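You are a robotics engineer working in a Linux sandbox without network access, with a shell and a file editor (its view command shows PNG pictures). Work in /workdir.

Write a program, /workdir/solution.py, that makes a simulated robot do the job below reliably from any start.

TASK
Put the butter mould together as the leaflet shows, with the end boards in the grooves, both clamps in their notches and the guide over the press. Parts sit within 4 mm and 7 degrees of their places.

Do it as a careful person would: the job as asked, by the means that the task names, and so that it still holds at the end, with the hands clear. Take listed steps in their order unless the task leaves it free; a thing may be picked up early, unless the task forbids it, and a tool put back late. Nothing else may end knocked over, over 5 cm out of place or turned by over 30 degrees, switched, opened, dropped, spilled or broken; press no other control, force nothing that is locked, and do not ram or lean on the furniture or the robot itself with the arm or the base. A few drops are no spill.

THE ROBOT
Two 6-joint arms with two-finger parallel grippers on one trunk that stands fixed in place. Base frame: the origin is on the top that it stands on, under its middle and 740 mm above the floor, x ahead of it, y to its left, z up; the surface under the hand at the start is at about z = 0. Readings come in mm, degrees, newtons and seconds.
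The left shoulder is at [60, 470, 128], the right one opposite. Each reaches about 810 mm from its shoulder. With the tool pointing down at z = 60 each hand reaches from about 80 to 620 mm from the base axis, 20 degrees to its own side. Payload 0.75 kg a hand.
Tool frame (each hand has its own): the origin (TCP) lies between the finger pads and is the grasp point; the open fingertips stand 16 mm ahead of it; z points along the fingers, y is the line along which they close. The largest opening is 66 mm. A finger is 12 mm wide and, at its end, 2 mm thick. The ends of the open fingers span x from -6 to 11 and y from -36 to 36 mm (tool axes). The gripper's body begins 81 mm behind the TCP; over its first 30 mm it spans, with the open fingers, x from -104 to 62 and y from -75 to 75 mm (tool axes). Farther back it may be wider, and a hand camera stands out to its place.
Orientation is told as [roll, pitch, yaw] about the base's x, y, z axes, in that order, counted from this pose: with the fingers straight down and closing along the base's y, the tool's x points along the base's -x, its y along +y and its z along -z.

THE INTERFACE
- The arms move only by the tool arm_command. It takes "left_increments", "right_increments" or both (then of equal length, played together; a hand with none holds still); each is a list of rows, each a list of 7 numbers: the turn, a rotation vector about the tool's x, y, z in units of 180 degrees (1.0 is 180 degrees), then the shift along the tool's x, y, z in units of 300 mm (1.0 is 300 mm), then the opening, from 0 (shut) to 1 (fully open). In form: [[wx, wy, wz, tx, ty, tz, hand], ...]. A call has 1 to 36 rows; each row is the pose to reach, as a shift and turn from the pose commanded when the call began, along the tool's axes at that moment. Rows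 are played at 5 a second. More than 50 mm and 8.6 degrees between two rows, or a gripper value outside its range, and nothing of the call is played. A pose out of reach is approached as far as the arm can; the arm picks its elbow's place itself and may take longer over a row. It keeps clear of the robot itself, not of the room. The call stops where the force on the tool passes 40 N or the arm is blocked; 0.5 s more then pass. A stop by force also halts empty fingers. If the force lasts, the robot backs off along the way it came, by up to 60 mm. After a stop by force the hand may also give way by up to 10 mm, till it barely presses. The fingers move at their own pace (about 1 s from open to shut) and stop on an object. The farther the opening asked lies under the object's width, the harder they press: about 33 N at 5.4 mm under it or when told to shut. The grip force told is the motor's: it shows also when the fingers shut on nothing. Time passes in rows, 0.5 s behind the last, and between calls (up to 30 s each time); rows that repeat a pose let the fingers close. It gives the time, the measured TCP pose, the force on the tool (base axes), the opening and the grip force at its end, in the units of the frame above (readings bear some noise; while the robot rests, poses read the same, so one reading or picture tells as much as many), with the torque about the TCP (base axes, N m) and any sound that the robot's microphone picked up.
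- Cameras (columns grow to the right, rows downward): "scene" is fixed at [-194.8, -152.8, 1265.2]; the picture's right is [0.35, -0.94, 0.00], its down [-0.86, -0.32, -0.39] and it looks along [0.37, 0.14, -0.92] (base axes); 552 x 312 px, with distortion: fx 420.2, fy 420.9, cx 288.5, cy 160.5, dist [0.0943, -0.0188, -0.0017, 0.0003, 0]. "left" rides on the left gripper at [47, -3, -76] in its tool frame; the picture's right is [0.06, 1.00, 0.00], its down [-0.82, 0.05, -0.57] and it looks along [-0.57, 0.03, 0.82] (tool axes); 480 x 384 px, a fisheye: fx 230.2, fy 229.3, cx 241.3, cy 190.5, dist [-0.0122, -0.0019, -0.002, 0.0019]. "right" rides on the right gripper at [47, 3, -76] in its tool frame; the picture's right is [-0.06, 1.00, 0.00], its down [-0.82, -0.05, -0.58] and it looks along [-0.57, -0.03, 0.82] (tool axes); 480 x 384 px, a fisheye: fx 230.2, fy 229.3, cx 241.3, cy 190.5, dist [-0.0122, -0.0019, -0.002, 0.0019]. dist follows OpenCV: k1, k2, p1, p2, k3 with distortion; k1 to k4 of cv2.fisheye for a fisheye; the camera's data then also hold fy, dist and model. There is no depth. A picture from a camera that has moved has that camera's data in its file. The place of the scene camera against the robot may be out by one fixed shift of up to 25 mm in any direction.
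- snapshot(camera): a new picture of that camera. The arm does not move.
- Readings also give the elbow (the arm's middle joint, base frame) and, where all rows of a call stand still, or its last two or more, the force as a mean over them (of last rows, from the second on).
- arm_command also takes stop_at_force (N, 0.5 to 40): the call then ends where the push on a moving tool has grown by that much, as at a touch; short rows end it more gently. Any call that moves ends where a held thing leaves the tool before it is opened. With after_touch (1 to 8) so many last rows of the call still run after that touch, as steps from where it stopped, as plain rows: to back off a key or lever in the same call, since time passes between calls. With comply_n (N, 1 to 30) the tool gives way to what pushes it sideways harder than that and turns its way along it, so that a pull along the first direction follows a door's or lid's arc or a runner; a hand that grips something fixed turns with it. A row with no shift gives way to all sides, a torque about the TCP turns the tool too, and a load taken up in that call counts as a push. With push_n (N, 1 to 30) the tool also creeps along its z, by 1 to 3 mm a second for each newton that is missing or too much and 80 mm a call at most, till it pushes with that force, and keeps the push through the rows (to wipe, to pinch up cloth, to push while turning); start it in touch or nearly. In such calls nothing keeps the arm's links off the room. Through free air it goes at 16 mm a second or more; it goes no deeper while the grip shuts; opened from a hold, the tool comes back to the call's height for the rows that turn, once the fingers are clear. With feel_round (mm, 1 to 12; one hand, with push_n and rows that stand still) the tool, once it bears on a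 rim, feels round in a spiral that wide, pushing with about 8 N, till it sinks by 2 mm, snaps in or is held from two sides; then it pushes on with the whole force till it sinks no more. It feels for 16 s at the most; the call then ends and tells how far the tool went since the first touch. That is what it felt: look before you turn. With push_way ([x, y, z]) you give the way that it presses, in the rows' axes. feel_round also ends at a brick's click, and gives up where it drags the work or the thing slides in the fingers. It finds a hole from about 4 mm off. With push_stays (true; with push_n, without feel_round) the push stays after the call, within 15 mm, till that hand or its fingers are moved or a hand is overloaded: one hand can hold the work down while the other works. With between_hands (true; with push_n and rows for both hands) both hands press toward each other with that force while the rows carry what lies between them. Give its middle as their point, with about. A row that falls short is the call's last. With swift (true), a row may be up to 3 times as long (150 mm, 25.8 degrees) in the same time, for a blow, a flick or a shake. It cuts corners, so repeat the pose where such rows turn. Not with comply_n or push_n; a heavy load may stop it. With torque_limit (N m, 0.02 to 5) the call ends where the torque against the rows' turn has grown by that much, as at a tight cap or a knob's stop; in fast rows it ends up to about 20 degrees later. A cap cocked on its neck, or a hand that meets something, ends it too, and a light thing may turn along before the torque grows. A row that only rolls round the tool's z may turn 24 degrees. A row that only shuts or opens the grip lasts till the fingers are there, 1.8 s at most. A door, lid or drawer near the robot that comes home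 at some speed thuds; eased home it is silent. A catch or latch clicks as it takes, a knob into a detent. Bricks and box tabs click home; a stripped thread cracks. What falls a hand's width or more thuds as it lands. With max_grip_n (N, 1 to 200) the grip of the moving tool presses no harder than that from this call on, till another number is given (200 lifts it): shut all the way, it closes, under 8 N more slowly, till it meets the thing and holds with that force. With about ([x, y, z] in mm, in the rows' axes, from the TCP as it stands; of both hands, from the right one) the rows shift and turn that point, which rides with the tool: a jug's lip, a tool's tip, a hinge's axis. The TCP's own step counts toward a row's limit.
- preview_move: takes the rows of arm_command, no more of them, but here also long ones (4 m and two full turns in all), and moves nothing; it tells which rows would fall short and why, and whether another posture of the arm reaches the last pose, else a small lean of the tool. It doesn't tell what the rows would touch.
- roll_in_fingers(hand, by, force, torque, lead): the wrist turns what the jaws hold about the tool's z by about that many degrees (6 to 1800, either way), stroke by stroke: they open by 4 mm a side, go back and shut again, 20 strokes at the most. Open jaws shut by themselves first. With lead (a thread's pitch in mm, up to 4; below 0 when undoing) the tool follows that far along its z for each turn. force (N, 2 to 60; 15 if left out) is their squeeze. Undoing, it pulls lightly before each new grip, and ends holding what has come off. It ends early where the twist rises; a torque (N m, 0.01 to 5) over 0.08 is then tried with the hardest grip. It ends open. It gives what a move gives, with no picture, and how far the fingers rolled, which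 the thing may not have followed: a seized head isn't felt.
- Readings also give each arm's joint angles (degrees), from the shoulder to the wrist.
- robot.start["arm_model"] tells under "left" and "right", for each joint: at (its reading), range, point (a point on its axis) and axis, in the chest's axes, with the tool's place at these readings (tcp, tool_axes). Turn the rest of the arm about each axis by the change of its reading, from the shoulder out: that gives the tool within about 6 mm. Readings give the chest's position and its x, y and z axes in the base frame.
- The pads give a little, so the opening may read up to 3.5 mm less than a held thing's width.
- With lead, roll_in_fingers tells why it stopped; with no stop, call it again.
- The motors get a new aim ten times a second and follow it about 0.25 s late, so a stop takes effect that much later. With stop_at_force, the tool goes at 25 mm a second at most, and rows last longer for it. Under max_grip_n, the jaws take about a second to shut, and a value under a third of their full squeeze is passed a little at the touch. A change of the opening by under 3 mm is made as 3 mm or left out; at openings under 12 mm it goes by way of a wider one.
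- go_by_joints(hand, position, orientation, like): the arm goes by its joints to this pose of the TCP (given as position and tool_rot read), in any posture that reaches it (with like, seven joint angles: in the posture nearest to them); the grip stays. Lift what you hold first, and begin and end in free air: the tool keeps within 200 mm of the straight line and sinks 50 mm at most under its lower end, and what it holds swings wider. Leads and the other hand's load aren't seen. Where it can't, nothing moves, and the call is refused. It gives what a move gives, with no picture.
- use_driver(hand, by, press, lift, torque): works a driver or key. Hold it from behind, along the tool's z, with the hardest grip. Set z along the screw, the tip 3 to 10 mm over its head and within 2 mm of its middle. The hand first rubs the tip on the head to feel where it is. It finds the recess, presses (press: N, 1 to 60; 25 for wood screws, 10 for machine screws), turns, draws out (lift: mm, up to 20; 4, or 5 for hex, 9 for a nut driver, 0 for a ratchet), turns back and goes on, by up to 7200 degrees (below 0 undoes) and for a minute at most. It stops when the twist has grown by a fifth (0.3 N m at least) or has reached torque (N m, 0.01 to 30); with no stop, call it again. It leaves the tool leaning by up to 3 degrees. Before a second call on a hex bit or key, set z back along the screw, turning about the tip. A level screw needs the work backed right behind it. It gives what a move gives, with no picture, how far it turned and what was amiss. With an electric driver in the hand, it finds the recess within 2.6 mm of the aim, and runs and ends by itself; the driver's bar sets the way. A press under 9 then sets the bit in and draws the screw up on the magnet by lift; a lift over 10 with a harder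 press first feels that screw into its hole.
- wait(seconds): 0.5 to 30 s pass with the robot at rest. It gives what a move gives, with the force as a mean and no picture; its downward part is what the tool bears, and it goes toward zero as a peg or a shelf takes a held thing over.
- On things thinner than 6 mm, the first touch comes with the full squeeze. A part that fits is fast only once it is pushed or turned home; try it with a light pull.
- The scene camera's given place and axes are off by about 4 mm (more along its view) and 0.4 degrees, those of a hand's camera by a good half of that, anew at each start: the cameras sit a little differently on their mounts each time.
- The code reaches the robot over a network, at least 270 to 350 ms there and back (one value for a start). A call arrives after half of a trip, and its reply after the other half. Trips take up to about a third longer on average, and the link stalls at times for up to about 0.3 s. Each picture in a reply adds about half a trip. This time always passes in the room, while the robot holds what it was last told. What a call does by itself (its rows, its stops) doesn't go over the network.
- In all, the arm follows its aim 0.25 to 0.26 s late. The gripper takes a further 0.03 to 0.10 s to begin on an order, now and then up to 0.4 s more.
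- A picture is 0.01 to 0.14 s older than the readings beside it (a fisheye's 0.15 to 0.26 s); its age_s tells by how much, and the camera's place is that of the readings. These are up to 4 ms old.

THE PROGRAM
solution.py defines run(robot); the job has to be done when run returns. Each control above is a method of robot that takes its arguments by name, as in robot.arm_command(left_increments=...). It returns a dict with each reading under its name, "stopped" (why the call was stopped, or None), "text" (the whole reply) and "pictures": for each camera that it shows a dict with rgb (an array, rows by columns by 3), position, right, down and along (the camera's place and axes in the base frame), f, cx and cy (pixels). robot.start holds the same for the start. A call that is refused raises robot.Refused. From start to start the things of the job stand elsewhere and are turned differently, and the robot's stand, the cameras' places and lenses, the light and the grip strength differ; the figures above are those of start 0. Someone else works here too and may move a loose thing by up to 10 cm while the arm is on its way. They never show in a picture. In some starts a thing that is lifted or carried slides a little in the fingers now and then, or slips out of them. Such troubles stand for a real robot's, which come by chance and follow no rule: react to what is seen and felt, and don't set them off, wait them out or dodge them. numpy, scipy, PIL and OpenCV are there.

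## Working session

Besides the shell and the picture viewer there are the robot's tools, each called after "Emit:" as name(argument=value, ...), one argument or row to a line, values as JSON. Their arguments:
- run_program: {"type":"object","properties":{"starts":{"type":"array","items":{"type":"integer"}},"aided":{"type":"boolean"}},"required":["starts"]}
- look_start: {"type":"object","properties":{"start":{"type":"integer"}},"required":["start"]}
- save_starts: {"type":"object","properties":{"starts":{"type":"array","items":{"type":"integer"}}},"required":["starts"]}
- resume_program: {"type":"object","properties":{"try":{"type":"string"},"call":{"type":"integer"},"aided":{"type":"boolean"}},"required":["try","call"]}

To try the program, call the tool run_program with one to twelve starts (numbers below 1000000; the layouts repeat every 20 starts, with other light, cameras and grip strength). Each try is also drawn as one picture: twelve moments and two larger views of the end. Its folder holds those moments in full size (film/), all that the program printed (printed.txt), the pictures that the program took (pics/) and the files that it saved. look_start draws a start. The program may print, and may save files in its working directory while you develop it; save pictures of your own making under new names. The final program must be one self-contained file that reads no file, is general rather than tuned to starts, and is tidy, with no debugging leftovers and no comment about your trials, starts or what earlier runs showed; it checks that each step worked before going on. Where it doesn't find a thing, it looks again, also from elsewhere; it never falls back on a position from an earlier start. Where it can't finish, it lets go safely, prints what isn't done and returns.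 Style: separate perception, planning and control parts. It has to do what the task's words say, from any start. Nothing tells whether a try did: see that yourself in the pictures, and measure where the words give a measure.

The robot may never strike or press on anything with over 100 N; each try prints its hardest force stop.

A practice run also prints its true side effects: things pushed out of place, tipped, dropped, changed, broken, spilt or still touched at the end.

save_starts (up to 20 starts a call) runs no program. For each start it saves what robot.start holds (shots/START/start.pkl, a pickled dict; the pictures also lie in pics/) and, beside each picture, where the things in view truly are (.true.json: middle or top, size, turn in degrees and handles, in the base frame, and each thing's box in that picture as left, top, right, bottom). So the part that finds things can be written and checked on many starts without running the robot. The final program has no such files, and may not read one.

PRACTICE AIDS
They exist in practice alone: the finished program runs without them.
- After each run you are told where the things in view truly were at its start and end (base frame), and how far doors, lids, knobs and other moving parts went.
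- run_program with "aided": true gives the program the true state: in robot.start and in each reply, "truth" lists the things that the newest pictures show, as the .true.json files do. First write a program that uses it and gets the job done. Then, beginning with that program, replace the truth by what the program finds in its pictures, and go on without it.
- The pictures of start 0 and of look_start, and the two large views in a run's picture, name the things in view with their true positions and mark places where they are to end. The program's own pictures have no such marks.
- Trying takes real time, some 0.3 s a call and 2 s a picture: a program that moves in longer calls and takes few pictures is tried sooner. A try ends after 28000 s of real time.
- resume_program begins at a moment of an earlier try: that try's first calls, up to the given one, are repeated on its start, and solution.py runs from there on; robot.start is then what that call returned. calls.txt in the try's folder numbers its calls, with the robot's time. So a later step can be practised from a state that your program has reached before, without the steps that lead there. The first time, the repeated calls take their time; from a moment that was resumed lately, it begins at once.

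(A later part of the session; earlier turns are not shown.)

```bash
cd /workdir; ls; ls src; wc -l src/p*.py; cat build.sh
```

```text
build.sh
old
pics
runs
shots
solution.py
src
src_v010
src_v011
src_v014
src_v016
src_v018
src_v019
start0
view
an4.py
bundle.py
check.py
dev.py
ed.py
explore2.py
explore3.py
explore_lib.py
fingerfit.py
fit0.py
joints.py
kin0.py
kinfit.py
ortho.py
p0_head.py
p1_geom.py
p2_parts.py
p3_fit.py
p4_belief.py
p5_eyes.py
p6_arm.py
p7_plan.py
p8_hands.py
p9_job.py
plot.py
replay.py
shapes0.py
slips.py
stats.py
t1.py
t_cand.py
t_cand2.py
t_cl.py
t_exam.py
t_fall.py
t_find.py
t_first.py
t_fric.py
t_hist.py
t_last.py
t_mat.py
t_on.py
t_on2.py
t_plan.py
t_plan2.py
t_plan3.py
t_sc.py
t_slide.py
t_told.py
t_tone.py
t_zoom.py
viewer.py
wrap.py
x_drop.py
    18 src/p0_head.py
   230 src/p1_geom.py
   181 src/p2_parts.py
   347 src/p3_fit.py
   169 src/p4_belief.py
   519 src/p5_eyes.py
   120 src/p6_arm.py
   437 src/p7_plan.py
   433 src/p8_hands.py
   221 src/p9_job.py
    14 src/plot.py
  2689 total
#!/bin/bash
cd /workdir
python3 - <<'PY'
import glob,re
s="\n\n\n".join(open(f).read().strip("\n") for f in sorted(glob.glob("src/p[0-9]_*.py")))+"\n"
open("solution.py","w").write(re.sub(r"\n{4,}","\n\n\n",s))
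PY
[ "$1" = final ] || cat src/wrap.py >> solution.py
[ "$1" = drop ] && { cat src/x_drop.py >> solution.py; echo "_SEED = ${2:-0}" >> solution.py; }
python3 -c "import ast;ast.parse(open('solution.py').read())"; wc -l solution.py
```

```bash
cd /workdir; cat src/p0_head.py src/p1_geom.py src/p2_parts.py
```

```text
"""Assemble the butter mould: sides, end boards, clamps, press and guide, in the leaflet's order.

The program has four parts: geometry (frames, the arms, the shapes of the things), perception
(fitting those shapes to pictures), control (moving the soft arms exactly) and planning (the job).
Lengths are in mm, angles in degrees unless a name says otherwise, poses are 4 x 4 matrices.
"""
import itertools
import math
from collections import Counter
from dataclasses import dataclass

import cv2
import numpy as np
from scipy.linalg import block_diag
from scipy.optimize import linprog
from scipy.spatial import ConvexHull
from scipy.spatial.transform import Rotation


# ======================================================================================
# Geometry: frames
# ======================================================================================

def turn(axis, degrees):
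    """Pose that turns about 'x', 'y' or 'z'."""
    first, second = {"x": (1, 2), "y": (2, 0), "z": (0, 1)}[axis]
    result = np.eye(4)
    result[first, first] = result[second, second] = math.cos(math.radians(degrees))
    result[second, first] = math.sin(math.radians(degrees))
    result[first, second] = -result[second, first]
    return result


def shift(x=0.0, y=0.0, z=0.0):
    return pose((x, y, z))


def pose(position=(0.0, 0.0, 0.0), rotation=None):
    result = np.eye(4)
    result[:3, 3] = position
    if rotation is not None:
        result[:3, :3] = rotation
    return result


def inverse(frame):
    return pose(-frame[:3, :3].T @ frame[:3, 3], frame[:3, :3].T)


def apply(frame, points):
    return np.asarray(points, float) @ frame[:3, :3].T + frame[:3, 3]


def unit(vectors):
    return vectors / (np.linalg.norm(vectors, axis=-1, keepdims=True) + 1e-12)


def wrap(degrees, period=360.0):
    return (degrees + period / 2) % period - period / 2


def heading(frame):
    """Direction of the frame's x axis seen from above."""
    return float(np.degrees(np.arctan2(frame[1, 0], frame[0, 0])))


def lean(frame):
    """Angle between the frame's z axis and the vertical."""
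    return float(np.degrees(np.arccos(np.clip(frame[2, 2], -1.0, 1.0))))


def motion(twist):
    """Pose that shifts by twist[:3] and turns by the rotation vector twist[3:] (radians)."""
    return pose(twist[:3], cv2.Rodrigues(np.array(twist[3:], float))[0])


def nudged(frame, twist, pivot=None):
    """The frame shifted by twist[:3] and turned by twist[3:] (radians) about a pivot."""
    pivot = frame[:3, 3] if pivot is None else pivot
    rotation = motion(twist)[:3, :3]
    return pose(pivot + twist[:3] + rotation @ (frame[:3, 3] - pivot), rotation @ frame[:3, :3])


def twist_between(start, end):
    """The twist that nudges start into end."""
    rotation = Rotation.from_matrix(end[:3, :3] @ start[:3, :3].T).as_rotvec()
    return np.concatenate([end[:3, 3] - start[:3, 3], rotation])


def between(start, end, count):
    """Evenly spaced poses after start, up to end."""
    twist = twist_between(start, end)
    return [nudged(start, twist * k / count) for k in range(1, count + 1)]


def distance(start, end):
    """(mm, degrees) between two poses."""
    twist = twist_between(start, end)
    return float(np.linalg.norm(twist[:3])), float(np.degrees(np.linalg.norm(twist[3:])))


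def spread(mm, degrees, frame=np.eye(4)):
    """Covariance of a twist from its standard deviations (one value, or three along a frame's axes)."""
    sizes = np.concatenate([np.broadcast_to(mm, 3), np.radians(np.broadcast_to(degrees, 3))])
    root = np.kron(np.eye(2), frame[:3, :3]) * sizes
    return root @ root.T


def lever(arm):
    """Turns a twist about a point into the same twist about a point that far from it."""
    link = np.eye(6)
    link[:3, 3:] = np.cross(np.eye(3), arm).T
    return link


# ======================================================================================
# Geometry: shapes made of convex pieces
# ======================================================================================

COLOURS = {"wood": (225, 180, 122), "pale": (225, 208, 160), "dark": (80, 45, 20),
           "groove": (95, 45, 16), "slot": (125, 88, 45), "print": (160, 104, 42),
           "rack": (170, 125, 70), "felt": (52, 84, 66), "table": (196, 182, 168),
           "finger": (25, 25, 30), "unknown": (196, 182, 168)}
MATERIALS = list(COLOURS)


def box(x, y, z, material):
    return np.array([(a, b, c) for a in x for b in y for c in z], float), material


def prism(outline, axis, span, material):
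    """A convex outline drawn out along an axis (0, 1 or 2)."""
    return np.array([np.insert(np.array(p, float), axis, s) for p in outline for s in span]), material


def round_piece(rings, material, facets=20):
    """A convex turned piece from (radius, height) pairs."""
    angles = np.arange(facets) * 2 * np.pi / facets
    return np.array([(r * np.cos(a), r * np.sin(a), z) for r, z in rings for a in angles]), material


def mirrored(pieces, axis):
    flip = np.where(np.arange(3) == axis, -1.0, 1.0)
    return pieces + [(corners * flip, material) for corners, material in pieces]


def placed(pieces, frame):
    return [(apply(frame, corners), material) for corners, material in pieces]


class Shape:
    """A union of convex pieces, with points along every edge that may show in a picture."""

    def __init__(self, pieces, spacing=2.0):
        planes, edges = [], []
        for corners, _ in pieces:
            hull = ConvexHull(corners)
            planes.append(hull.equations[np.unique(hull.equations.round(4) + 0.0, axis=0, return_index=True)[1]])
            edges += self._edges(hull)
        counts = [len(p) for p in planes]
        self.planes = np.vstack(planes)
        self.first_plane = np.concatenate([[0], np.cumsum(counts)[:-1]])
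        self.piece_of_plane = np.repeat(np.arange(len(pieces)), counts)
        self.material = np.array([MATERIALS.index(m) for _, m in pieces])
        self.corners = np.vstack([c for c, _ in pieces])
        self.low, self.high = self.corners.min(0), self.corners.max(0)
        self.middle = (self.low + self.high) / 2
        self._sample(edges, spacing)
        self.skin = self._skin(pieces)

    @staticmethod
    def _skin(pieces, spacing=8.0):
        """Points all over the pieces' faces, about one in each cube of that size, and their corners."""
        points = []
        for corners, _ in pieces:
            for triangle in corners[ConvexHull(corners).simplices]:
                count = int(np.ptp(triangle, axis=0).max() / spacing * 1.5) + 1
                shares = [(i, j, count - i - j) for i in range(count + 1) for j in range(count + 1 - i)]
                points.append(np.array(shares) / count @ triangle)
        points = np.vstack(points)
        corners = np.vstack([c for c, _ in pieces])
        return np.vstack([points[np.unique(np.round(points / spacing), axis=0, return_index=True)[1]],
                          corners[ConvexHull(corners).vertices]])

    @staticmethod
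    def _edges(hull):
        found = []
        for facet, neighbours in enumerate(hull.neighbors):
            for k, other in enumerate(neighbours):
                normals = hull.equations[[facet, other], :3]
                if other > facet and normals[0] @ normals[1] < 0.9999:
                    found.append((hull.points[np.delete(hull.simplices[facet], k)], normals))
        return found

    def _sample(self, edges, spacing):
        points, tangents, normals, numbers = [], [], [], []
        for number, ((start, end), pair) in enumerate(edges):
            count = int(round(np.linalg.norm(end - start) / spacing))
            for fraction in (np.arange(count) + 0.5) / max(count, 1):
                points.append(start + fraction * (end - start))
                tangents.append(unit(end - start))
                normals.append(pair)
                numbers.append(number)
        points, tangents, normals = np.array(points), np.array(tangents), np.array(normals)
        across = np.cross(tangents, normals[:, 0])
        angles = (np.arange(12) + 0.5) * np.pi / 6
        ring = np.array([self._material_at(points + 0.4 * (np.cos(a) * normals[:, 0] + np.sin(a) * across))
                         for a in angles]).T
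        solid = (ring >= 0).sum(1)
        mixed = ring.max(1) != np.where(ring >= 0, ring, 99).min(1)
        curved = np.einsum("ij,ij->i", normals[:, 0], normals[:, 1]) > 0.85
        keep = np.flatnonzero((solid < 12) & ((solid != 6) | mixed | curved))
        keep = keep[np.random.default_rng(0).permutation(len(keep))]
        self.points, self.tangents, self.normals = points[keep], tangents[keep], normals[keep]
        self.curved, self.edge, self.spacing = curved[keep], np.array(numbers)[keep], spacing

    def _material_at(self, points):
        inside = np.maximum.reduceat(points @ self.planes[:, :3].T + self.planes[:, 3], self.first_plane, axis=1) < 0
        last = inside.shape[1] - 1 - inside[:, ::-1].argmax(1)
        return np.where(inside.any(1), self.material[last], -1)

    def gap(self, points, enough=30.0):
        """The least distance of the points (own frame) from the shape, below zero inside it."""
        points = points[((points > self.low - enough) & (points < self.high + enough)).all(1)]
        if not len(points):
            return enough
        outside = self.planes[:, :3] @ points.T + self.planes[:, 3:]
        return min(float(np.maximum.reduceat(outside, self.first_plane).min()), enough)

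    def cast(self, origin, rays):
        """For rays from a point (own frame): distance to the first hit, its normal and material."""
        depth = np.full(len(rays), np.inf)
        normal, material = np.zeros((len(rays), 3)), np.zeros(len(rays), int)
        bounds = (np.array([self.low, self.high])[:, None] - origin) / np.where(rays == 0, 1e-12, rays)
        near = np.flatnonzero(np.maximum(bounds.min(0).max(1), 0) <= bounds.max(0).min(1))
        if len(near):
            slope = (self.planes[:, :3] @ rays[near].T).astype(np.float32)
            slope[slope == 0] = 1e-12
            reach = -(self.planes[:, :3] @ origin + self.planes[:, 3]).astype(np.float32)[:, None] / slope
            entries = np.where(slope < 0, reach, -np.inf)
            enter = np.maximum.reduceat(entries, self.first_plane)
            leave = np.minimum.reduceat(np.where(slope > 0, reach, np.inf), self.first_plane)
            enter[(enter > leave) | (enter < 0)] = np.inf
            piece = enter.argmin(0)
            plane = np.where(self.piece_of_plane[:, None] == piece, entries, -np.inf).argmax(0)
            depth[near], normal[near], material[near] = enter.min(0), self.planes[plane, :3], self.material[piece]
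        return depth, normal, material

# ======================================================================================
# Geometry: the mould's parts (origin under the middle, x along the length) and the mat
# ======================================================================================

MAT_HALF, MAT_TOP = np.array([155.0, 270.0]), 11.0
LEAFLET_X = 215.0                                  # the leaflet stands beyond this, in the mat's frame
BASE_TOP, SLOT_FLOOR, SLOT_Y = 24.0, 15.0, 42.0
SIDE_TOP, NOTCH_FLOOR, GROOVE_X, NOTCH_X = 74.0, 66.0, 60.0, 77.0
CLAMP_LEG, GUIDE_LEG = 20.0, 12.0
FOOT = 1.5                                         # bevelled lower edges show this much higher

SIDE_RACKS = [shift(-55, 165, MAT_TOP) @ turn("z", 180), shift(-55, 240, MAT_TOP)]
END_RACKS = [shift(-100, -170, MAT_TOP), shift(-100, -235, MAT_TOP)]

# The parts' places in the base's frame, in the leaflet's order.
SEATS = {"side -y": shift(0, -SLOT_Y, SLOT_FLOOR),
         "side +y": shift(0, SLOT_Y, SLOT_FLOOR) @ turn("z", 180),
         "end -x": shift(-GROOVE_X, 0, BASE_TOP) @ turn("z", 90),
         "end +x": shift(GROOVE_X, 0, BASE_TOP) @ turn("z", 90),
         "clamp -x": shift(-NOTCH_X, 0, SLOT_FLOOR + NOTCH_FLOOR - CLAMP_LEG) @ turn("z", 90),
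         "clamp +x": shift(NOTCH_X, 0, SLOT_FLOOR + NOTCH_FLOOR - CLAMP_LEG) @ turn("z", 90),
         "press": shift(0, 0, BASE_TOP),
         "guide": shift(0, 0, SLOT_FLOOR + SIDE_TOP - GUIDE_LEG) @ turn("z", 90)}


def mat_pieces():
    x, y = MAT_HALF
    pieces = [box((-x, x), (-y, y), (0, MAT_TOP - 1), "rack"),
              box((0.5 - x, x - 0.5), (0.5 - y, y - 0.5), (MAT_TOP - 1, MAT_TOP), "felt")]
    for rack in SIDE_RACKS:
        pieces += placed(mirrored([box((-50, 50), (7.5, 15.5), (0, 12), "rack")], 1), rack)
    for rack in END_RACKS:
        pieces += placed(mirrored([box((-25, 25), (5.5, 13.5), (0, 12), "rack")], 1), rack)
    return pieces


def base_pieces():
    end, inner, outer, lip = 90.6, SLOT_Y - 7.5, SLOT_Y + 7.5, BASE_TOP - 1.5
    length, deep, paint = (-end, end), (SLOT_FLOOR, lip), (BASE_TOP - 1, BASE_TOP + 0.02)
    bed = [(side * y, z) for side in (-1, 1) for y, z in ((inner, SLOT_FLOOR), (inner, lip), (inner - 1.5, BASE_TOP))]
    border = [(outer, SLOT_FLOOR), (outer, lip), (outer + 1.5, BASE_TOP), (68, BASE_TOP), (68, SLOT_FLOOR)]
    pieces = [box((-108, 108), (-68, 68), (FOOT, SLOT_FLOOR), "wood"), prism(bed, 0, length, "wood")]
    pieces += mirrored([box((end, 108), (-68, 68), (SLOT_FLOOR, BASE_TOP), "wood")], 0)
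    rim = prism(border, 0, length, "wood")
    shadow = [box(length, (inner, outer), (SLOT_FLOOR - 1, SLOT_FLOOR + 0.02), "slot"),
              box(length, (inner - 1, inner + 0.02), deep, "slot"),
              box(length, (outer - 0.02, outer + 1), deep, "slot")]
    shadow += mirrored([box((end - 0.02, end + 1), (inner, outer), (SLOT_FLOOR, BASE_TOP - 0.02), "slot")], 0)
    pieces += mirrored([rim, *shadow, box((-45, 45), (26, 27.3), paint, "print")], 1)
    pieces += mirrored([box((46, 47.3), (-25, 25), paint, "print")], 0)
    petal = [prism([(4, 0), (13, 3.4), (21.5, 0), (13, -3.4)], 2, paint, "print")]
    for angle in range(0, 360, 45):
        pieces += placed(petal, turn("z", angle))
    return pieces


def side_pieces():
    """The grooves are in the face toward +y."""
    thick, high = (-7, 7), (FOOT, SIDE_TOP)
    groove, notch = (GROOVE_X - 5.5, GROOVE_X + 5.5), (NOTCH_X - 7.5, NOTCH_X + 7.5)
    half = [box(groove, (-7, 2.5), high, "wood"), box(groove, (2, 2.52), (FOOT + 0.02, SIDE_TOP - 0.02), "groove"),
            box((groove[1], notch[0]), thick, high, "wood"), box(notch, thick, (FOOT, NOTCH_FLOOR), "wood"),
            box((notch[1], 90), thick, high, "wood")]
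    return [box((-groove[0], groove[0]), thick, high, "wood")] + mirrored(half, 0)


def end_pieces():
    return [box((-39, 39), (-5, 5), (FOOT, 65), "pale")]


def clamp_pieces():
    leg = prism([(49.5, CLAMP_LEG), (63, CLAMP_LEG), (63, 0), (52.5, 0), (49.5, 5)], 1, (-7, 7), "dark")
    return [box((-63, 63), (-7, 7), (CLAMP_LEG, 38), "dark")] + mirrored([leg], 0)


def press_pieces():
    return [box((-54, 54), (-34, 34), (FOOT, 12), "wood"), round_piece([(14, 12), (9.5, 22)], "wood"),
            round_piece([(9.5, 22), (9.5, 68)], "wood"),
            round_piece([(9.5, 66), (14, 72), (14, 94), (9, 99), (3, 100)], "wood")]


def guide_pieces():
    high, c, s = (GUIDE_LEG, 28), math.cos(math.radians(15)), math.sin(math.radians(15))
    sector = [prism([(15.5, 0), (24, 0), (24 * c, 24 * s), (15.5 * c, 15.5 * s)], 2, high, "pale")]
    ring = [piece for angle in range(0, 360, 15) for piece in placed(sector, turn("z", angle))]
    leg = prism([(50, GUIDE_LEG), (62, GUIDE_LEG), (62, 0), (53, 0), (50, 4)], 1, (-11, 11), "pale")
    return ring + mirrored([box((20, 62), (-11, 11), high, "pale"), leg], 0)


SHAPES = {"mat": Shape(mat_pieces(), 4.0), "base": Shape(base_pieces()), "side": Shape(side_pieces()),
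          "end": Shape(end_pieces()), "clamp": Shape(clamp_pieces()), "press": Shape(press_pieces()),
          "guide": Shape(guide_pieces())}
RACKS = Shape(mat_pieces()[2:], 50.0)
NAMES = ["mat", "base", "side 1", "side 2", "end 1", "end 2", "clamp 1", "clamp 2", "press", "guide"]


def kind_of(name):
    return name.split()[0]


def half_turns(kind):
    """The turns that leave a part looking the same."""
    return [np.eye(4)] if kind == "side" else [np.eye(4), turn("z", 180)]


def resting_poses(kind):
    """The ways a thing may stand or lie on z = 0, with its middle over the origin; the upright one first."""
    shape, poses = SHAPES[kind], [np.eye(4)]
    tipped = {"side": (("x", 90), ("x", -90)), "end": (("x", 90), ("y", 90)), "clamp": (("x", 90), ("x", 180)),
              "press": (("x", 104), ("y", 116)), "guide": (("x", 43), ("x", 90), ("x", 180))}
    for rotation in (turn(*way) for way in tipped.get(kind, ())):
        poses.append(shift(*-apply(rotation, shape.middle)[:2], -apply(rotation, shape.corners)[:, 2].min()) @ rotation)
    return poses


# ======================================================================================
# Geometry: the arms (six joints, from the shoulder to the wrist) and their grippers
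# ======================================================================================

SIDES = {"left": -1.0, "right": 1.0}
DOWN = turn("y", 180)                              # the tool's pose at zero roll, pitch and yaw
ELBOW_OFFSET, UPPER_ARM, FOREARM, HAND = 59.5, 300.0, 300.0, 199.8
FULL_OPENING, FINGERTIP = 66.0, 16.0
LENS = np.array([47.0, 0.0, -76.0])                # about where a hand's camera is in the tool's frame


def shoulder(side):
    return np.array([60.0, -470.0 * SIDES[side], 128.0])


def tool_pose(side, joints):
    sign, q = SIDES[side], joints
    return (pose(shoulder(side)) @ turn("z", sign * q[0]) @ turn("y", q[1]) @ shift(ELBOW_OFFSET, 0, UPPER_ARM)
            @ turn("y", q[2]) @ shift(z=FOREARM) @ turn("z", sign * q[3]) @ turn("y", q[4])
            @ turn("z", sign * q[5]) @ shift(z=HAND))


def joint_angles(side, tool):
    """The joints for a tool pose, elbow up; out of reach they give the stretched arm."""
    sign, upper = SIDES[side], math.hypot(ELBOW_OFFSET, UPPER_ARM)
    wrist = tool[:3, 3] - HAND * tool[:3, 2] - shoulder(side)
    swing = math.degrees(math.atan2(wrist[1], wrist[0]))
    bend = math.acos(max(-1.0, min(1.0, (wrist @ wrist - upper ** 2 - FOREARM ** 2) / (2 * upper * FOREARM))))
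    offset = math.atan2(ELBOW_OFFSET, UPPER_ARM)
    raised = (math.atan2(math.hypot(wrist[0], wrist[1]), wrist[2]) - offset
              - math.atan2(FOREARM * math.sin(bend), upper + FOREARM * math.cos(bend)))
    rest = (turn("z", swing) @ turn("y", math.degrees(raised + bend + offset)))[:3, :3].T @ tool[:3, :3]
    return np.degrees([sign * math.radians(swing), raised, bend + offset, sign * math.atan2(rest[1, 2], rest[0, 2]),
                       math.acos(max(-1.0, min(1.0, rest[2, 2]))), sign * math.atan2(rest[2, 1], -rest[2, 0])])


def arm_hulls(side, joints):
    """Sets of points whose convex hulls together cover an arm."""
    top, tool = shoulder(side), tool_pose(side, joints)
    elbow = apply(pose(top) @ turn("z", SIDES[side] * joints[0]) @ turn("y", joints[1]), (ELBOW_OFFSET, 0, UPPER_ARM))
    line = [top * (1, 1, 0), top, elbow, *apply(tool, [(0, 0, -HAND), (0, 0, -45)])]
    ball = unit(np.array(list(itertools.product((-1.0, 0.0, 1.0), repeat=3))))
    return [centre + radius * ball for start, end, radius in zip(line, line[1:], (85, 52, 48, 68))
            for centre in np.linspace(start, end, 7)]


def slack(joints):
    """How far the joints are from the limits that the program keeps to; below zero beyond them."""
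    low, high = np.array([-40, -80, 20, -130, 12, -170]), np.array([110, 68, 150, 130, 123, 170])
    return float(min((joints - low).min(), (high - joints).min()))


FINGER_PIECES = [(np.array([(x, y, FINGERTIP) for x in (-1, 8.5) for y in (-0.4, 1.6)]
                           + [(x, y, -46) for x in (-22.8, 22.5) for y in (5.5, 22.5)]), "finger"),
                 box((-27, 28), (5.5, 24), (-81, -46), "finger")]
SHAPES["fingers"] = Shape(mirrored(placed(FINGER_PIECES[:1], shift(y=FULL_OPENING / 2)), 1), 1.0)
FINGER = Shape(FINGER_PIECES, 20.0)
PALM = Shape([box((-64, 64), (-77, 77), (-150, -81), "dark"), box((-120, -64), (-30, 30), (-150, -81), "dark")], 50.0)


def finger_points(opening, points=FINGER.skin):
    """Points of both fingers in the tool's frame."""
    one = points + (0, opening / 2, 0)
    return one, one * (1, -1, 1)
```

```bash
cd /workdir; cat src/p3_fit.py src/p4_belief.py
```

```text
# ======================================================================================
# Perception: cameras and the fit of shapes to the edges in a picture
# ======================================================================================

GAMMA = 2.2
WORK_AREA = np.array([(70.0, -470.0), (600.0, 470.0)])
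MAT_AREA = np.array([(180.0, -160.0), (470.0, 160.0)])         # where the mat's middle is looked for
FELT, TABLE, UNKNOWN = map(MATERIALS.index, ("felt", "table", "unknown"))


def tones(rgb):
    """Log brightness and two log colour ratios: their steps don't depend on the light."""
    log = np.log(np.maximum(np.asarray(rgb, np.float32), 0) + 8.0)
    return np.stack([log @ np.float32([0.35, 0.5, 0.15]), log[..., 0] - log[..., 1], log[..., 1] - log[..., 2]], -1)


PALETTE = tones(list(COLOURS.values()))


class Camera:
    """A picture with its lens and the pose that it is believed to have been taken from."""

    def __init__(self, name, picture):
        self.name = name
        self.light = cv2.GaussianBlur((np.asarray(picture["rgb"], np.float32) / 255) ** GAMMA, (0, 0), 0.6)
        self.rgb = 255 * self.light ** (1 / GAMMA)
        self.focal = np.array([picture["f"], picture.get("fy", picture["f"])], float)
        self.centre = np.array([picture["cx"], picture["cy"]], float)
        self.lens = np.array(picture.get("dist", np.zeros(5)), float)
        self.fisheye = picture.get("model") == "fisheye"
        axes = np.array([picture["right"], picture["down"], picture["along"]], float).T
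        self.told = pose(picture["position"], Rotation.from_matrix(axes).as_matrix())
        self.frame = self.told.copy()
        self.field = np.zeros(self.rgb.shape[:2], np.uint8)
        self.field[2:-2, 2:-2] = 1
        if self.fisheye:
            rows, columns = np.indices(self.field.shape)
            self.field[(np.hypot(columns - self.centre[0], rows - self.centre[1]) > 1.05 * self.focal[0])
                       | (rows > self.centre[1] + 0.6 * self.focal[1])] = 0
        self.usable = self.field.copy()            # the part of the field that no finger covers
        self.jaws = (np.eye(4), 0.0)               # the camera's pose in the tool's frame, and the opening

    def hide(self, points, margin):
        """Leave out what a convex thing covers, and some pixels round it."""
        hull = cv2.convexHull(np.rint(self.project(points)).astype(np.int32))
        cv2.fillConvexPoly(self.usable, hull, 0)
        cv2.polylines(self.usable, [hull], True, 0, 2 * margin)

    def between_fingers(self, points):
        """Which of the points lie between the fingers' faces, where the camera always sees them."""
        lens, opening = self.jaws
        return np.abs(apply(lens @ inverse(self.frame), points)[:, 1]) < opening / 2 + 1.6

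    def rays(self, pixels):
        """Directions in the room that pixels look along."""
        angles = np.linspace(0.0, 1.45 if self.fisheye else 0.9, 60)
        fan = apply(self.frame, 100 * np.stack([np.sin(angles), 0 * angles, np.cos(angles)], 1))
        offsets = (pixels - self.centre) / self.focal
        radii = (self.project(fan)[:, 0] - self.centre[0]) / self.focal[0]
        angle = np.interp(np.linalg.norm(offsets, axis=1), radii, angles)
        return np.hstack([unit(offsets) * np.sin(angle)[:, None], np.cos(angle)[:, None]]) @ self.frame[:3, :3].T

    def project(self, points):
        local = apply(inverse(self.frame), points)
        k = self.lens
        if self.fisheye:
            radius = np.hypot(local[..., 0], local[..., 1]) + 1e-9
            angle = np.minimum(np.arctan2(radius, local[..., 2]), 1.6)
            bent = angle * np.polyval([k[3], k[2], k[1], k[0], 1.0], angle ** 2)
            return self.centre + self.focal * local[..., :2] * (bent / radius)[..., None]
        x, y = np.moveaxis(np.clip(local[..., :2] / np.maximum(local[..., 2:], 1.0), -1.5, 1.5), -1, 0)
        square = x * x + y * y
        gain = np.polyval([k[4], k[1], k[0], 1.0], square)
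        return self.centre + self.focal * np.stack([x * gain + 2 * k[2] * x * y + k[3] * (square + 2 * x * x),
                                                    y * gain + k[2] * (square + 2 * y * y) + 2 * k[3] * x * y], -1)

    def sample(self, pixels, image=None):
        """The amount of light (or an image's values) at pixels (rows by columns by 2)."""
        return cv2.remap(self.light if image is None else image, pixels.astype(np.float32), None,
                         cv2.INTER_LINEAR if image is None else cv2.INTER_NEAREST)


class Body:
    """One of the things, somewhere in the room."""

    def __init__(self, name, frame):
        self.name, self.kind, self.frame = name, kind_of(name), frame
        self.shape = SHAPES[self.kind]

    @property
    def middle(self):
        return apply(self.frame, self.shape.middle)


def cast(bodies, origin, rays):
    """Distance, normal and material of what each ray meets first; the table lies behind it all."""
    depth = np.where(rays[:, 2] < -1e-6, -(origin[2] + 1.0) / np.minimum(rays[:, 2], -1e-6), 1e5)
    spots = (origin + depth[:, None] * rays)[:, :2]
    known = ((spots > WORK_AREA[0]) & (spots < WORK_AREA[1])).all(1)
    normals, material = np.tile((0.0, 0.0, 1.0), (len(rays), 1)), np.where(known, TABLE, UNKNOWN)
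    for body in bodies:
        rotation = body.frame[:3, :3]
        hit, normal, stuff = body.shape.cast(apply(inverse(body.frame), origin), rays @ rotation)
        nearer = hit < depth
        depth[nearer], normals[nearer], material[nearer] = hit[nearer], normal[nearer] @ rotation.T, stuff[nearer]
    return depth, normals, material


def heights_under(bodies, points):
    """The height of whatever shows at these points from straight above."""
    eye = np.array([*WORK_AREA.mean(0), 2e4])
    rays = unit(points.reshape(-1, 3) * (1, 1, 0) - eye)
    return np.maximum(eye[2] + cast(bodies, eye, rays)[0] * rays[:, 2], 0.0).reshape(points.shape[:-1])


class Outline:
    """The edge points of one body that should show in a picture, and the edges found beside them."""

    STEP = 0.5                                     # pixels between the samples across an edge
    READING = 25.0                                 # pixels of an edge that are worth one reading
    LEAST_WORTH = 1 / 12                           # neighbouring edge points share their errors
    ANY_EDGE = 0.2                                 # what a strong edge of an unexpected kind still counts
    CLUTTER = 0.25                                 # how well a point matches by chance
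    CHANCE = np.array([0.30, 0.09, 0.13])          # how far a tone step may differ from the model's
    SHADOW = np.array([1.0, -0.15, -0.3])          # wood gets richer in colour as it gets darker

    def __init__(self, camera, body, scene, limit=420, held=False):
        self.body, self.field = body, camera.field if held else camera.usable
        index = self._visible(camera, scene, limit, held)
        self._expect(camera, scene, index)
        self.count = len(self.points)

    def _visible(self, camera, scene, limit, held):
        """The numbers of the shape's edge points that the camera sees."""
        shape, frame, eye = self.body.shape, self.body.frame, camera.frame[:3, 3]
        facing = np.einsum("ijk,ik->ij", shape.normals, apply(inverse(frame), eye) - shape.points) > 0
        index = np.flatnonzero(facing.any(1) & ~(shape.curved & facing.all(1)))
        points = apply(frame, shape.points[index])
        pixels = camera.project(points)[None]
        keep = camera.sample(pixels, camera.usable)[0] > 0
        if held:
            keep |= camera.between_fingers(points) & (camera.sample(pixels, camera.field)[0] > 0)
        index, points = index[keep][:3 * limit], points[keep][:3 * limit]
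        return index[cast(scene, eye, unit(points - eye))[0] > np.linalg.norm(points - eye, axis=1) - 0.6][:limit]

    def _expect(self, camera, scene, index):
        """Keep the points at which the tone should change; note by how much, and how surely."""
        shape, frame, eye = self.body.shape, self.body.frame, camera.frame[:3, 3]
        points, tangents = apply(frame, shape.points[index]), shape.tangents[index] @ frame[:3, :3].T
        ranges = np.linalg.norm(points - eye, axis=1)
        sideways = np.cross(unit(points - eye), tangents)
        pixel = unit(sideways) * (ranges / camera.focal[0])[:, None]
        rays = unit(points + np.array([-1.8, -0.1, 0.1, 1.8])[:, None, None] * pixel - eye)
        hits = cast(scene, eye, rays.reshape(-1, 3))
        depth, normals, material = (each.reshape(4, len(points), *each.shape[1:]) for each in hits)
        spots = depth[..., None] * rays
        own, whole = (self._step(spots[pair], normals[pair], material[pair]) for pair in ([1, 2], [0, 3]))
        size, pixels = np.linalg.norm(whole / self.CHANCE, axis=1), camera.project(points)
        beside_finger = camera.sample(pixels[None], camera.usable)[0] == 0 if len(points) else np.zeros(0, bool)
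        vague = (material[1:3] == UNKNOWN).any(0) | (beside_finger & (np.abs(depth[1] - depth[2]) > 5))
        keep = vague | ((size > 0.5) & (np.einsum("ij,ij->i", own, whole / self.CHANCE ** 2) > 0.5 * size ** 2))
        keep &= np.linalg.norm(sideways, axis=1) > 0.25
        span = spots[3] - spots[0]
        hollow = (np.einsum("ij,ij->i", span, normals[0]) > 0.05) & (np.einsum("ij,ij->i", span, normals[3]) < -0.05)
        hollow &= np.linalg.norm(span, axis=1) < 12 * np.linalg.norm(pixel, axis=1) + 2
        self.points, self.pixels, self.step, self.vague = points[keep], pixels[keep], whole[keep], vague[keep]
        self.stray = np.where(vague, 0.2, np.where(hollow, 0.5, np.clip(0.3 / np.maximum(size, 0.1), 0.04, 0.5)))[keep]
        along = (camera.project(self.points + 0.1 * tangents[keep]) - self.pixels) / 0.1
        edge, pitch = shape.edge[index[keep]], np.linalg.norm(along, axis=1) * shape.spacing / self.READING
        self.worth = np.maximum(np.minimum(pitch, np.sqrt(pitch / np.bincount(edge)[edge])), self.LEAST_WORTH)
        self.along = unit(along)
        self.across = self.along[:, ::-1] * [1.0, -1.0]
        side = camera.project(self.points + pixel[keep]) - self.pixels
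        self.across *= np.sign(np.einsum("ij,ij->i", self.across, side))[:, None]
        moved = camera.project(self.points + 0.1 * np.eye(3)[:, None]) - self.pixels
        self.gain = np.einsum("kij,ij->ik", moved, self.across) / 0.1

    def _step(self, spots, normals, material):
        """The step in tone between two surfaces: steep ones and those that lie deeper are darker."""
        deeper = np.minimum((spots[..., 2].max(0) - spots[..., 2]) / 15, 1.0)
        light = np.log(0.74 + 0.26 * normals[..., 2]) - 0.22 * deeper
        tone = PALETTE[material] + light[..., None] * self.SHADOW
        return tone[1] - tone[0]

    def search(self, camera, reach):
        """Offsets and weights of the best edges across each point."""
        pad = 4
        half = int(reach / self.STEP) + pad
        offsets = np.arange(-half, half + 1) * self.STEP
        line = self.pixels[:, None] + offsets[None, :, None] * self.across[:, None]
        profile = np.mean([camera.sample(line + k * self.along[:, None]) for k in (-1.2, 0.0, 1.2)], axis=0)
        slope = np.linalg.norm(profile[:, 2:] - profile[:, :-2], axis=2)
        before, here, after = slope[:, pad - 2:-pad], slope[:, pad - 1:-pad + 1], slope[:, pad:-pad + 2]
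        tone = tones(255 * profile ** (1 / GAMMA))
        seen = tone[:, 2 * pad:] - tone[:, :-2 * pad]
        size = ((seen / self.CHANCE) ** 2).sum(2)
        misfit = self._misfit(seen, self.step[:, None])
        alike = np.exp(-0.5 * misfit / (1.0 + 0.08 * size)) * size / (size + 0.35)
        alike = np.maximum(alike, self.ANY_EDGE * size / (size + 4.0))
        weight = np.where(self.vague[:, None], 0.6 * size / (size + 1.0), alike)
        weight *= here / (here + 0.03 * profile[:, pad:-pad].mean(2) + 0.002)
        weight *= (here >= before) & (here > after) & (camera.sample(line[:, pad:-pad], self.field) > 0)
        exact = offsets[pad:-pad] + self.STEP * 0.5 * (after - before) / np.maximum(2 * here - before - after, 1e-6)
        best = np.argsort(-weight, axis=1)[:, :max(3, int(reach / 3))]
        self.weights = np.take_along_axis(weight, best, 1)
        self.offsets = np.where(self.weights > 0, np.take_along_axis(exact, best, 1), 0.0)

    def _misfit(self, seen, model):
        """How unlike the model's step a seen one is; it may be weaker or stronger."""
        size = ((model / self.CHANCE) ** 2).sum(2) + 1e-9
        scale = np.clip((seen * model / self.CHANCE ** 2).sum(2) / size, 0.45, 3.0)
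        return (((seen - scale[..., None] * model) / self.CHANCE) ** 2).sum(2)

    def jacobian(self, pivot):
        """Pixels across each edge for a twist of the body about a pivot."""
        return np.hstack([self.gain, np.cross(self.points - pivot, self.gain)])

    def match(self, width=1.0):
        """How well each point lies on an edge of the right kind, from 0 to 1."""
        near = self.weights * np.exp(-0.5 * (self.offsets / width) ** 2)
        return np.minimum(near.max(1) / 0.3, 1.0)


def agreement(camera, bodies, scene):
    """How much better than by chance the bodies' edges lie on those of the picture (a log likelihood)."""
    total = 0.0
    for outline in (Outline(camera, body, scene, 2000) for body in bodies):
        if outline.count:
            outline.search(camera, 3.0)
            total += outline.worth @ np.log(outline.match() * (1 - outline.stray) / Outline.CLUTTER + outline.stray)
    return total


class Fit:
    """Moves a camera and some bodies, within their joint covariance, till their edges fit the picture.

    The state is the camera's twist about a pivot, then each body's twist about its middle. Held bodies
    ride with the camera. Afterwards quality tells for each body what share of its edge points was
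    found, and shown how many of them there are.
    """

    def __init__(self, camera, pivot, bodies, prior, scene, held=()):
        self.camera, self.pivot, self.bodies, self.scene, self.held = camera, pivot, bodies, scene, held
        self.information, self.covariance, self.state = np.linalg.inv(prior), prior, np.zeros(len(prior))
        self.starts = [camera.frame] + [body.frame for body in bodies]
        self.grips = [inverse(camera.frame) @ body.frame for body in held]
        self.random = np.random.default_rng(1)
        if self._linearise():
            swing = np.sqrt(np.einsum("ij,jk,ik->i", self.jacobian, prior, self.jacobian))
            self._run(float(np.clip(3.0 * np.percentile(swing, 85), 3.0, 60.0)))
        else:
            self._seek(3.0)
        self.shown = {o.body.name: o.count for o in self.outlines}
        self.trust = {o.body.name: -np.log(o.stray) @ o.worth for o in self.outlines}
        self.found = {o.body.name: -np.log(o.stray) @ (o.worth * o.match()) if o.count else 0.0 for o in self.outlines}
        self.merit = self._score(np.zeros(len(prior)), 0.8) if len(self.jacobian) else 0.0

    def quality(self, *names):
        """The share of these bodies' edge points that were found, the plain ones counting more."""
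        return sum(self.found[name] for name in names) / (sum(self.trust[name] for name in names) + 1e-6)

    def _run(self, reach):
        reaches = [reach / 2.3 ** k for k in range(4) if reach / 2.3 ** k > 4.0] + [3.0, 3.0]
        for reach in reaches:
            self._seek(reach)
            step = self._search(reach) if reach > 4 else np.zeros(len(self.state))
            self._set(self.state + self._refine(step, (1.5, 1.0, 0.7) if reach > 4 else (1.0, 0.7, 0.5, 0.5)))
            if not self._linearise():
                break
        self._seek(3.0)

    def _set(self, state):
        self.state = state
        self.camera.frame = nudged(self.starts[0], state[:6], self.pivot)
        carried = self.camera.frame @ inverse(self.starts[0])
        for body, grip in zip(self.held, self.grips):
            body.frame = self.camera.frame @ grip
        for k, body in enumerate(self.bodies, 1):
            body.frame = nudged(self.starts[k], state[6 * k:6 * k + 6], apply(self.starts[k], body.shape.middle))
            if body in self.held:
                body.frame = carried @ body.frame

    def _linearise(self):
        self.outlines = [Outline(self.camera, body, self.scene, held=body in self.held) for body in self.bodies]
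        blocks = []
        for k, outline in enumerate(self.outlines, 1):
            block = np.zeros((outline.count, len(self.state)))
            if outline.count:
                block[:, 6 * k:6 * k + 6] = outline.jacobian(outline.body.middle)
                if outline.body not in self.held:
                    block[:, :6] = -outline.jacobian(self.pivot + self.state[:3])
            blocks.append(block)
        self.jacobian = np.vstack(blocks)
        return len(self.jacobian) >= 12

    def _seek(self, reach):
        seen = [outline for outline in self.outlines if outline.count]
        for outline in seen:
            outline.search(self.camera, reach)
        if seen:
            self.offsets, self.stray = np.vstack([o.offsets for o in seen]), np.concatenate([o.stray for o in seen])
            self.worth = np.concatenate([o.worth for o in seen])
            self.weights = np.vstack([o.weights for o in seen]) * (1 - self.stray[:, None]) / Outline.CLUTTER

    def _near(self, step, width):
        misses = self.offsets - (self.jacobian @ step)[:, None]
        return misses, self.weights * np.exp(-0.5 * (misses / width) ** 2)

    def _score(self, step, width):
        state = self.state + step
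        edges = self.worth @ np.log(self._near(step, width)[1].max(1) + self.stray)
        return edges - 0.5 * state @ self.information @ state

    def _refine(self, step, widths):
        for width in widths:
            misses, near = self._near(step, width)
            share = near * (self.worth / (near.sum(1) + self.stray) / (0.45 * width) ** 2)[:, None]
            normal = (self.jacobian.T * share.sum(1)) @ self.jacobian + self.information
            pull = self.jacobian.T @ (share * misses).sum(1) - self.information @ (self.state + step)
            step = step + np.linalg.solve(normal, pull)
        self.covariance = np.linalg.inv(normal)
        return step

    def _search(self, reach, draws=500, tries=6):
        """The best of many random steps, each drawn onto the nearest edges."""
        rows = self.random.permutation(len(self.jacobian))[:400]
        width = max(1.5, reach / 8)
        grid = np.arange(-int(reach) - 3, int(reach) + 4)
        near = self.weights[rows, :, None] * np.exp(-0.5 * ((self.offsets[rows, :, None] - grid) / width) ** 2)
        table = np.log1p(near.max(1) / self.stray[rows, None]) * self.worth[rows, None]
        table[:, [0, -1]] = 0.0
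        within_reach = self.jacobian.T @ self.jacobian / len(self.jacobian) * 4 / reach ** 2
        limited = np.linalg.inv(self.information + within_reach)
        root = np.linalg.cholesky(limited)
        steps = np.zeros((1, len(self.state)))
        for size in (1.0, 0.5, 0.25):
            parents = steps[np.arange(draws) % len(steps)]
            steps = np.vstack([steps, parents + size * self.random.standard_normal(parents.shape) @ root.T])
            columns = np.clip(np.rint(steps @ self.jacobian[rows].T).astype(int) - grid[0], 0, len(grid) - 1)
            steps = steps[np.argsort(-table[np.arange(len(rows)), columns].sum(1))[:25]]
        starts = [np.zeros(len(self.state))] + list(steps[::4][:tries])
        ends = [self._refine(step, (1.5 * width, width, width, 1.5, 1.0)) for step in starts]
        return max(ends, key=lambda step: self._score(step, 1.0))



# ======================================================================================
# Perception: what is believed about the things and about the errors of the arms and cameras
# ======================================================================================

class FixedMount:
    """The scene camera: its true pose is the told one, nudged by an unknown twist."""

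    def __init__(self):
        self.doubt, self.errors = spread(11.0, 0.4), np.zeros(6)

    def camera(self, told, errors):
        return nudged(told, errors)

    def pivot(self, told):
        return told[:3, 3] + self.errors[:3]


class HandMount:
    """An arm with its camera: how their true poses follow from the joint readings.

    The errors are the joints' offsets and three twists: of the shoulder, of the hand on the wrist,
    and a small remainder at the tool, which holds only near the posture where it was seen.
    """

    SHOULDER, WRIST, REMAINDER = slice(6, 12), slice(12, 18), slice(18, 24)
    REMAINDER_DOUBT = spread(0.6, 0.15)

    def __init__(self, side, lens):
        self.side, self.errors = side, np.zeros(24)
        self.lens = lens                           # the camera's pose in the tool's frame
        self.doubt = block_diag(np.diag(np.radians([1.3, 1.0, 1.0, 2.8, 2.2, 3.8]) ** 2),
                                spread(3.0, 0.35), spread(1.2, 0.25), self.REMAINDER_DOUBT)

    def _ends(self, errors):
        return (nudged(np.eye(4), errors[self.SHOULDER], shoulder(self.side)),
                motion(errors[self.WRIST] + errors[self.REMAINDER]))

    def tool(self, joints, errors=None):
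        errors = self.errors if errors is None else errors
        first, last = self._ends(errors)
        return first @ tool_pose(self.side, joints + np.degrees(errors[:6])) @ last

    def joints(self, tool):
        """The readings at which the tool truly has this pose."""
        first, last = self._ends(self.errors)
        return joint_angles(self.side, inverse(first) @ tool @ inverse(last)) - np.degrees(self.errors[:6])

    def camera(self, told, errors):
        """The camera's true pose for a told pose of the tool."""
        return self.tool(joint_angles(self.side, told), errors) @ self.lens

    def pivot(self, told):
        return self.tool(joint_angles(self.side, told))[:3, 3]


class Belief:
    """Places of the things and errors of the mounts, under one covariance (a Kalman filter)."""

    def __init__(self, mounts):
        self.mounts, self.bodies = mounts, {}
        self.held = {}                             # for a hand: (name, pose in its camera's frame)
        blocks = {**{name: mount.doubt for name, mount in mounts.items()}, **{name: np.eye(6) for name in NAMES}}
        self.doubt = block_diag(*blocks.values())
        ends = np.cumsum([len(block) for block in blocks.values()])
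        self.rows = {name: np.arange(end - len(block), end) for (name, block), end in zip(blocks.items(), ends)}

    def __getitem__(self, name):
        return self.bodies[name]

    def others(self, *names):
        return [body for name, body in self.bodies.items() if name not in names]

    def save(self):
        return ({name: body.frame for name, body in self.bodies.items()},
                {name: mount.errors for name, mount in self.mounts.items()}, dict(self.held), self.doubt.copy())

    def restore(self, saved):
        frames, errors, held, doubt = saved
        self.held = dict(held)
        self.bodies, self.doubt = {name: Body(name, frame) for name, frame in frames.items()}, doubt.copy()
        for name, mount in self.mounts.items():
            mount.errors = errors[name]

    def put(self, name, frame, doubt):
        """Begin anew with a thing's place."""
        rows = self.rows[name]
        self.bodies[name] = Body(name, frame)
        self.doubt[rows], self.doubt[:, rows] = 0.0, 0.0
        self.doubt[np.ix_(rows, rows)] = doubt

    def attach(self, name, frame, carrier, doubt, kept=0.0):
        """A thing sits in another one, within a doubt of this frame; keep only a share of what else is known of it."""
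        rows, link = self.rows[name], np.eye(len(self.doubt))
        middle = pose(SHAPES[kind_of(name)].middle)
        twist = kept * twist_between(frame @ middle, self[name].frame @ middle) if kept else np.zeros(6)
        self.bodies[name] = Body(name, nudged(frame @ middle, twist) @ inverse(middle))
        link[rows] *= kept
        link[np.ix_(rows, self.rows[carrier])] = (1 - kept) * lever(self[name].middle - self[carrier].middle)
        self.doubt = link @ self.doubt @ link.T
        self.loosen([name], (1 - kept ** 2) * doubt)

    def loosen(self, names, doubt):
        """Allow that these things have moved together, by a twist about the first one's middle."""
        link = np.zeros((len(self.doubt), 6))
        for name in names:
            link[self.rows[name]] = lever(self[name].middle - self[names[0]].middle)
        self.doubt += link @ doubt @ link.T

    def fade(self, side, kept):
        """Keep only a share of what is known about an arm's local remainder."""
        mount, scale = self.mounts[side], np.ones(len(self.doubt))
        rows = self.rows[side][mount.REMAINDER]
        scale[rows] = kept
        mount.errors = mount.errors * scale[self.rows[side]]
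        self.doubt *= np.outer(scale, scale)
        self.doubt[np.ix_(rows, rows)] += (1 - kept ** 2) * mount.REMAINDER_DOUBT

    def unsettle(self, side, doubt):
        """Allow that an arm is farther from its believed pose than was thought."""
        rows = self.rows[side][self.mounts[side].REMAINDER]
        self.doubt[np.ix_(rows, rows)] += doubt

    def aim(self, camera):
        """Give the camera, and what its hand holds, the believed pose."""
        mount = self.mounts[camera.name]
        camera.frame = mount.camera(camera.told, mount.errors)
        if camera.name in self.held:
            name, grip = self.held[camera.name]
            rows, axes = self.rows[name], np.kron(np.eye(2), (camera.frame @ grip @ inverse(self[name].frame))[:3, :3])
            self.doubt[rows] = axes @ self.doubt[rows]
            self.doubt[:, rows] = self.doubt[:, rows] @ axes.T
            self[name].frame = camera.frame @ grip

    def observe(self, camera, names):
        """Take in what a picture's edges tell about these things and the camera. Returns the fit."""
        mount, bodies = self.mounts[camera.name], [self[name] for name in names]
        self.aim(camera)
        start, pivot = camera.frame, mount.pivot(camera.told)
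        link = np.zeros((6 + 6 * len(names), len(self.doubt)))
        for row, step in zip(self.rows[camera.name], 1e-4 * np.eye(len(mount.errors))):
            change = mount.camera(camera.told, mount.errors + step) @ inverse(start)
            link[:6, row] = 1e4 * np.concatenate([apply(change, pivot) - pivot, twist_between(np.eye(4), change)[3:]])
        for k, name in enumerate(names, 1):
            link[6 * k:6 * k + 6, self.rows[name]] = np.eye(6)
        prior = link @ self.doubt @ link.T + block_diag(*[spread(0.02, 0.005)] * (1 + len(names)))
        held = [self[self.held[camera.name][0]]] if camera.name in self.held else []
        fit = Fit(camera, pivot, bodies, prior, self.others(), held)
        for body in held:
            self.held[camera.name] = (body.name, inverse(camera.frame) @ body.frame)
        gain = self.doubt @ link.T @ np.linalg.inv(prior)
        self.doubt -= gain @ (prior - fit.covariance) @ gain.T
        self.doubt = (self.doubt + self.doubt.T) / 2
        change = gain @ fit.state
        for body in self.others(*names):
            body.frame = nudged(body.frame, change[self.rows[body.name]], body.middle)
        for name, each in self.mounts.items():
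            each.errors = each.errors + change[self.rows[name]]
        self._absorb(mount, camera, link[:6, self.rows[camera.name]], pivot)
        return fit

    @staticmethod
    def _absorb(mount, camera, link, pivot):
        """Large changes aren't quite linear: adjust the errors till they give the fitted camera pose."""
        for _ in range(2):
            rest = camera.frame @ inverse(mount.camera(camera.told, mount.errors))
            twist = np.concatenate([apply(rest, pivot) - pivot, twist_between(np.eye(4), rest)[3:]])
            mount.errors = mount.errors + mount.doubt @ link.T @ np.linalg.solve(link @ mount.doubt @ link.T, twist)
```

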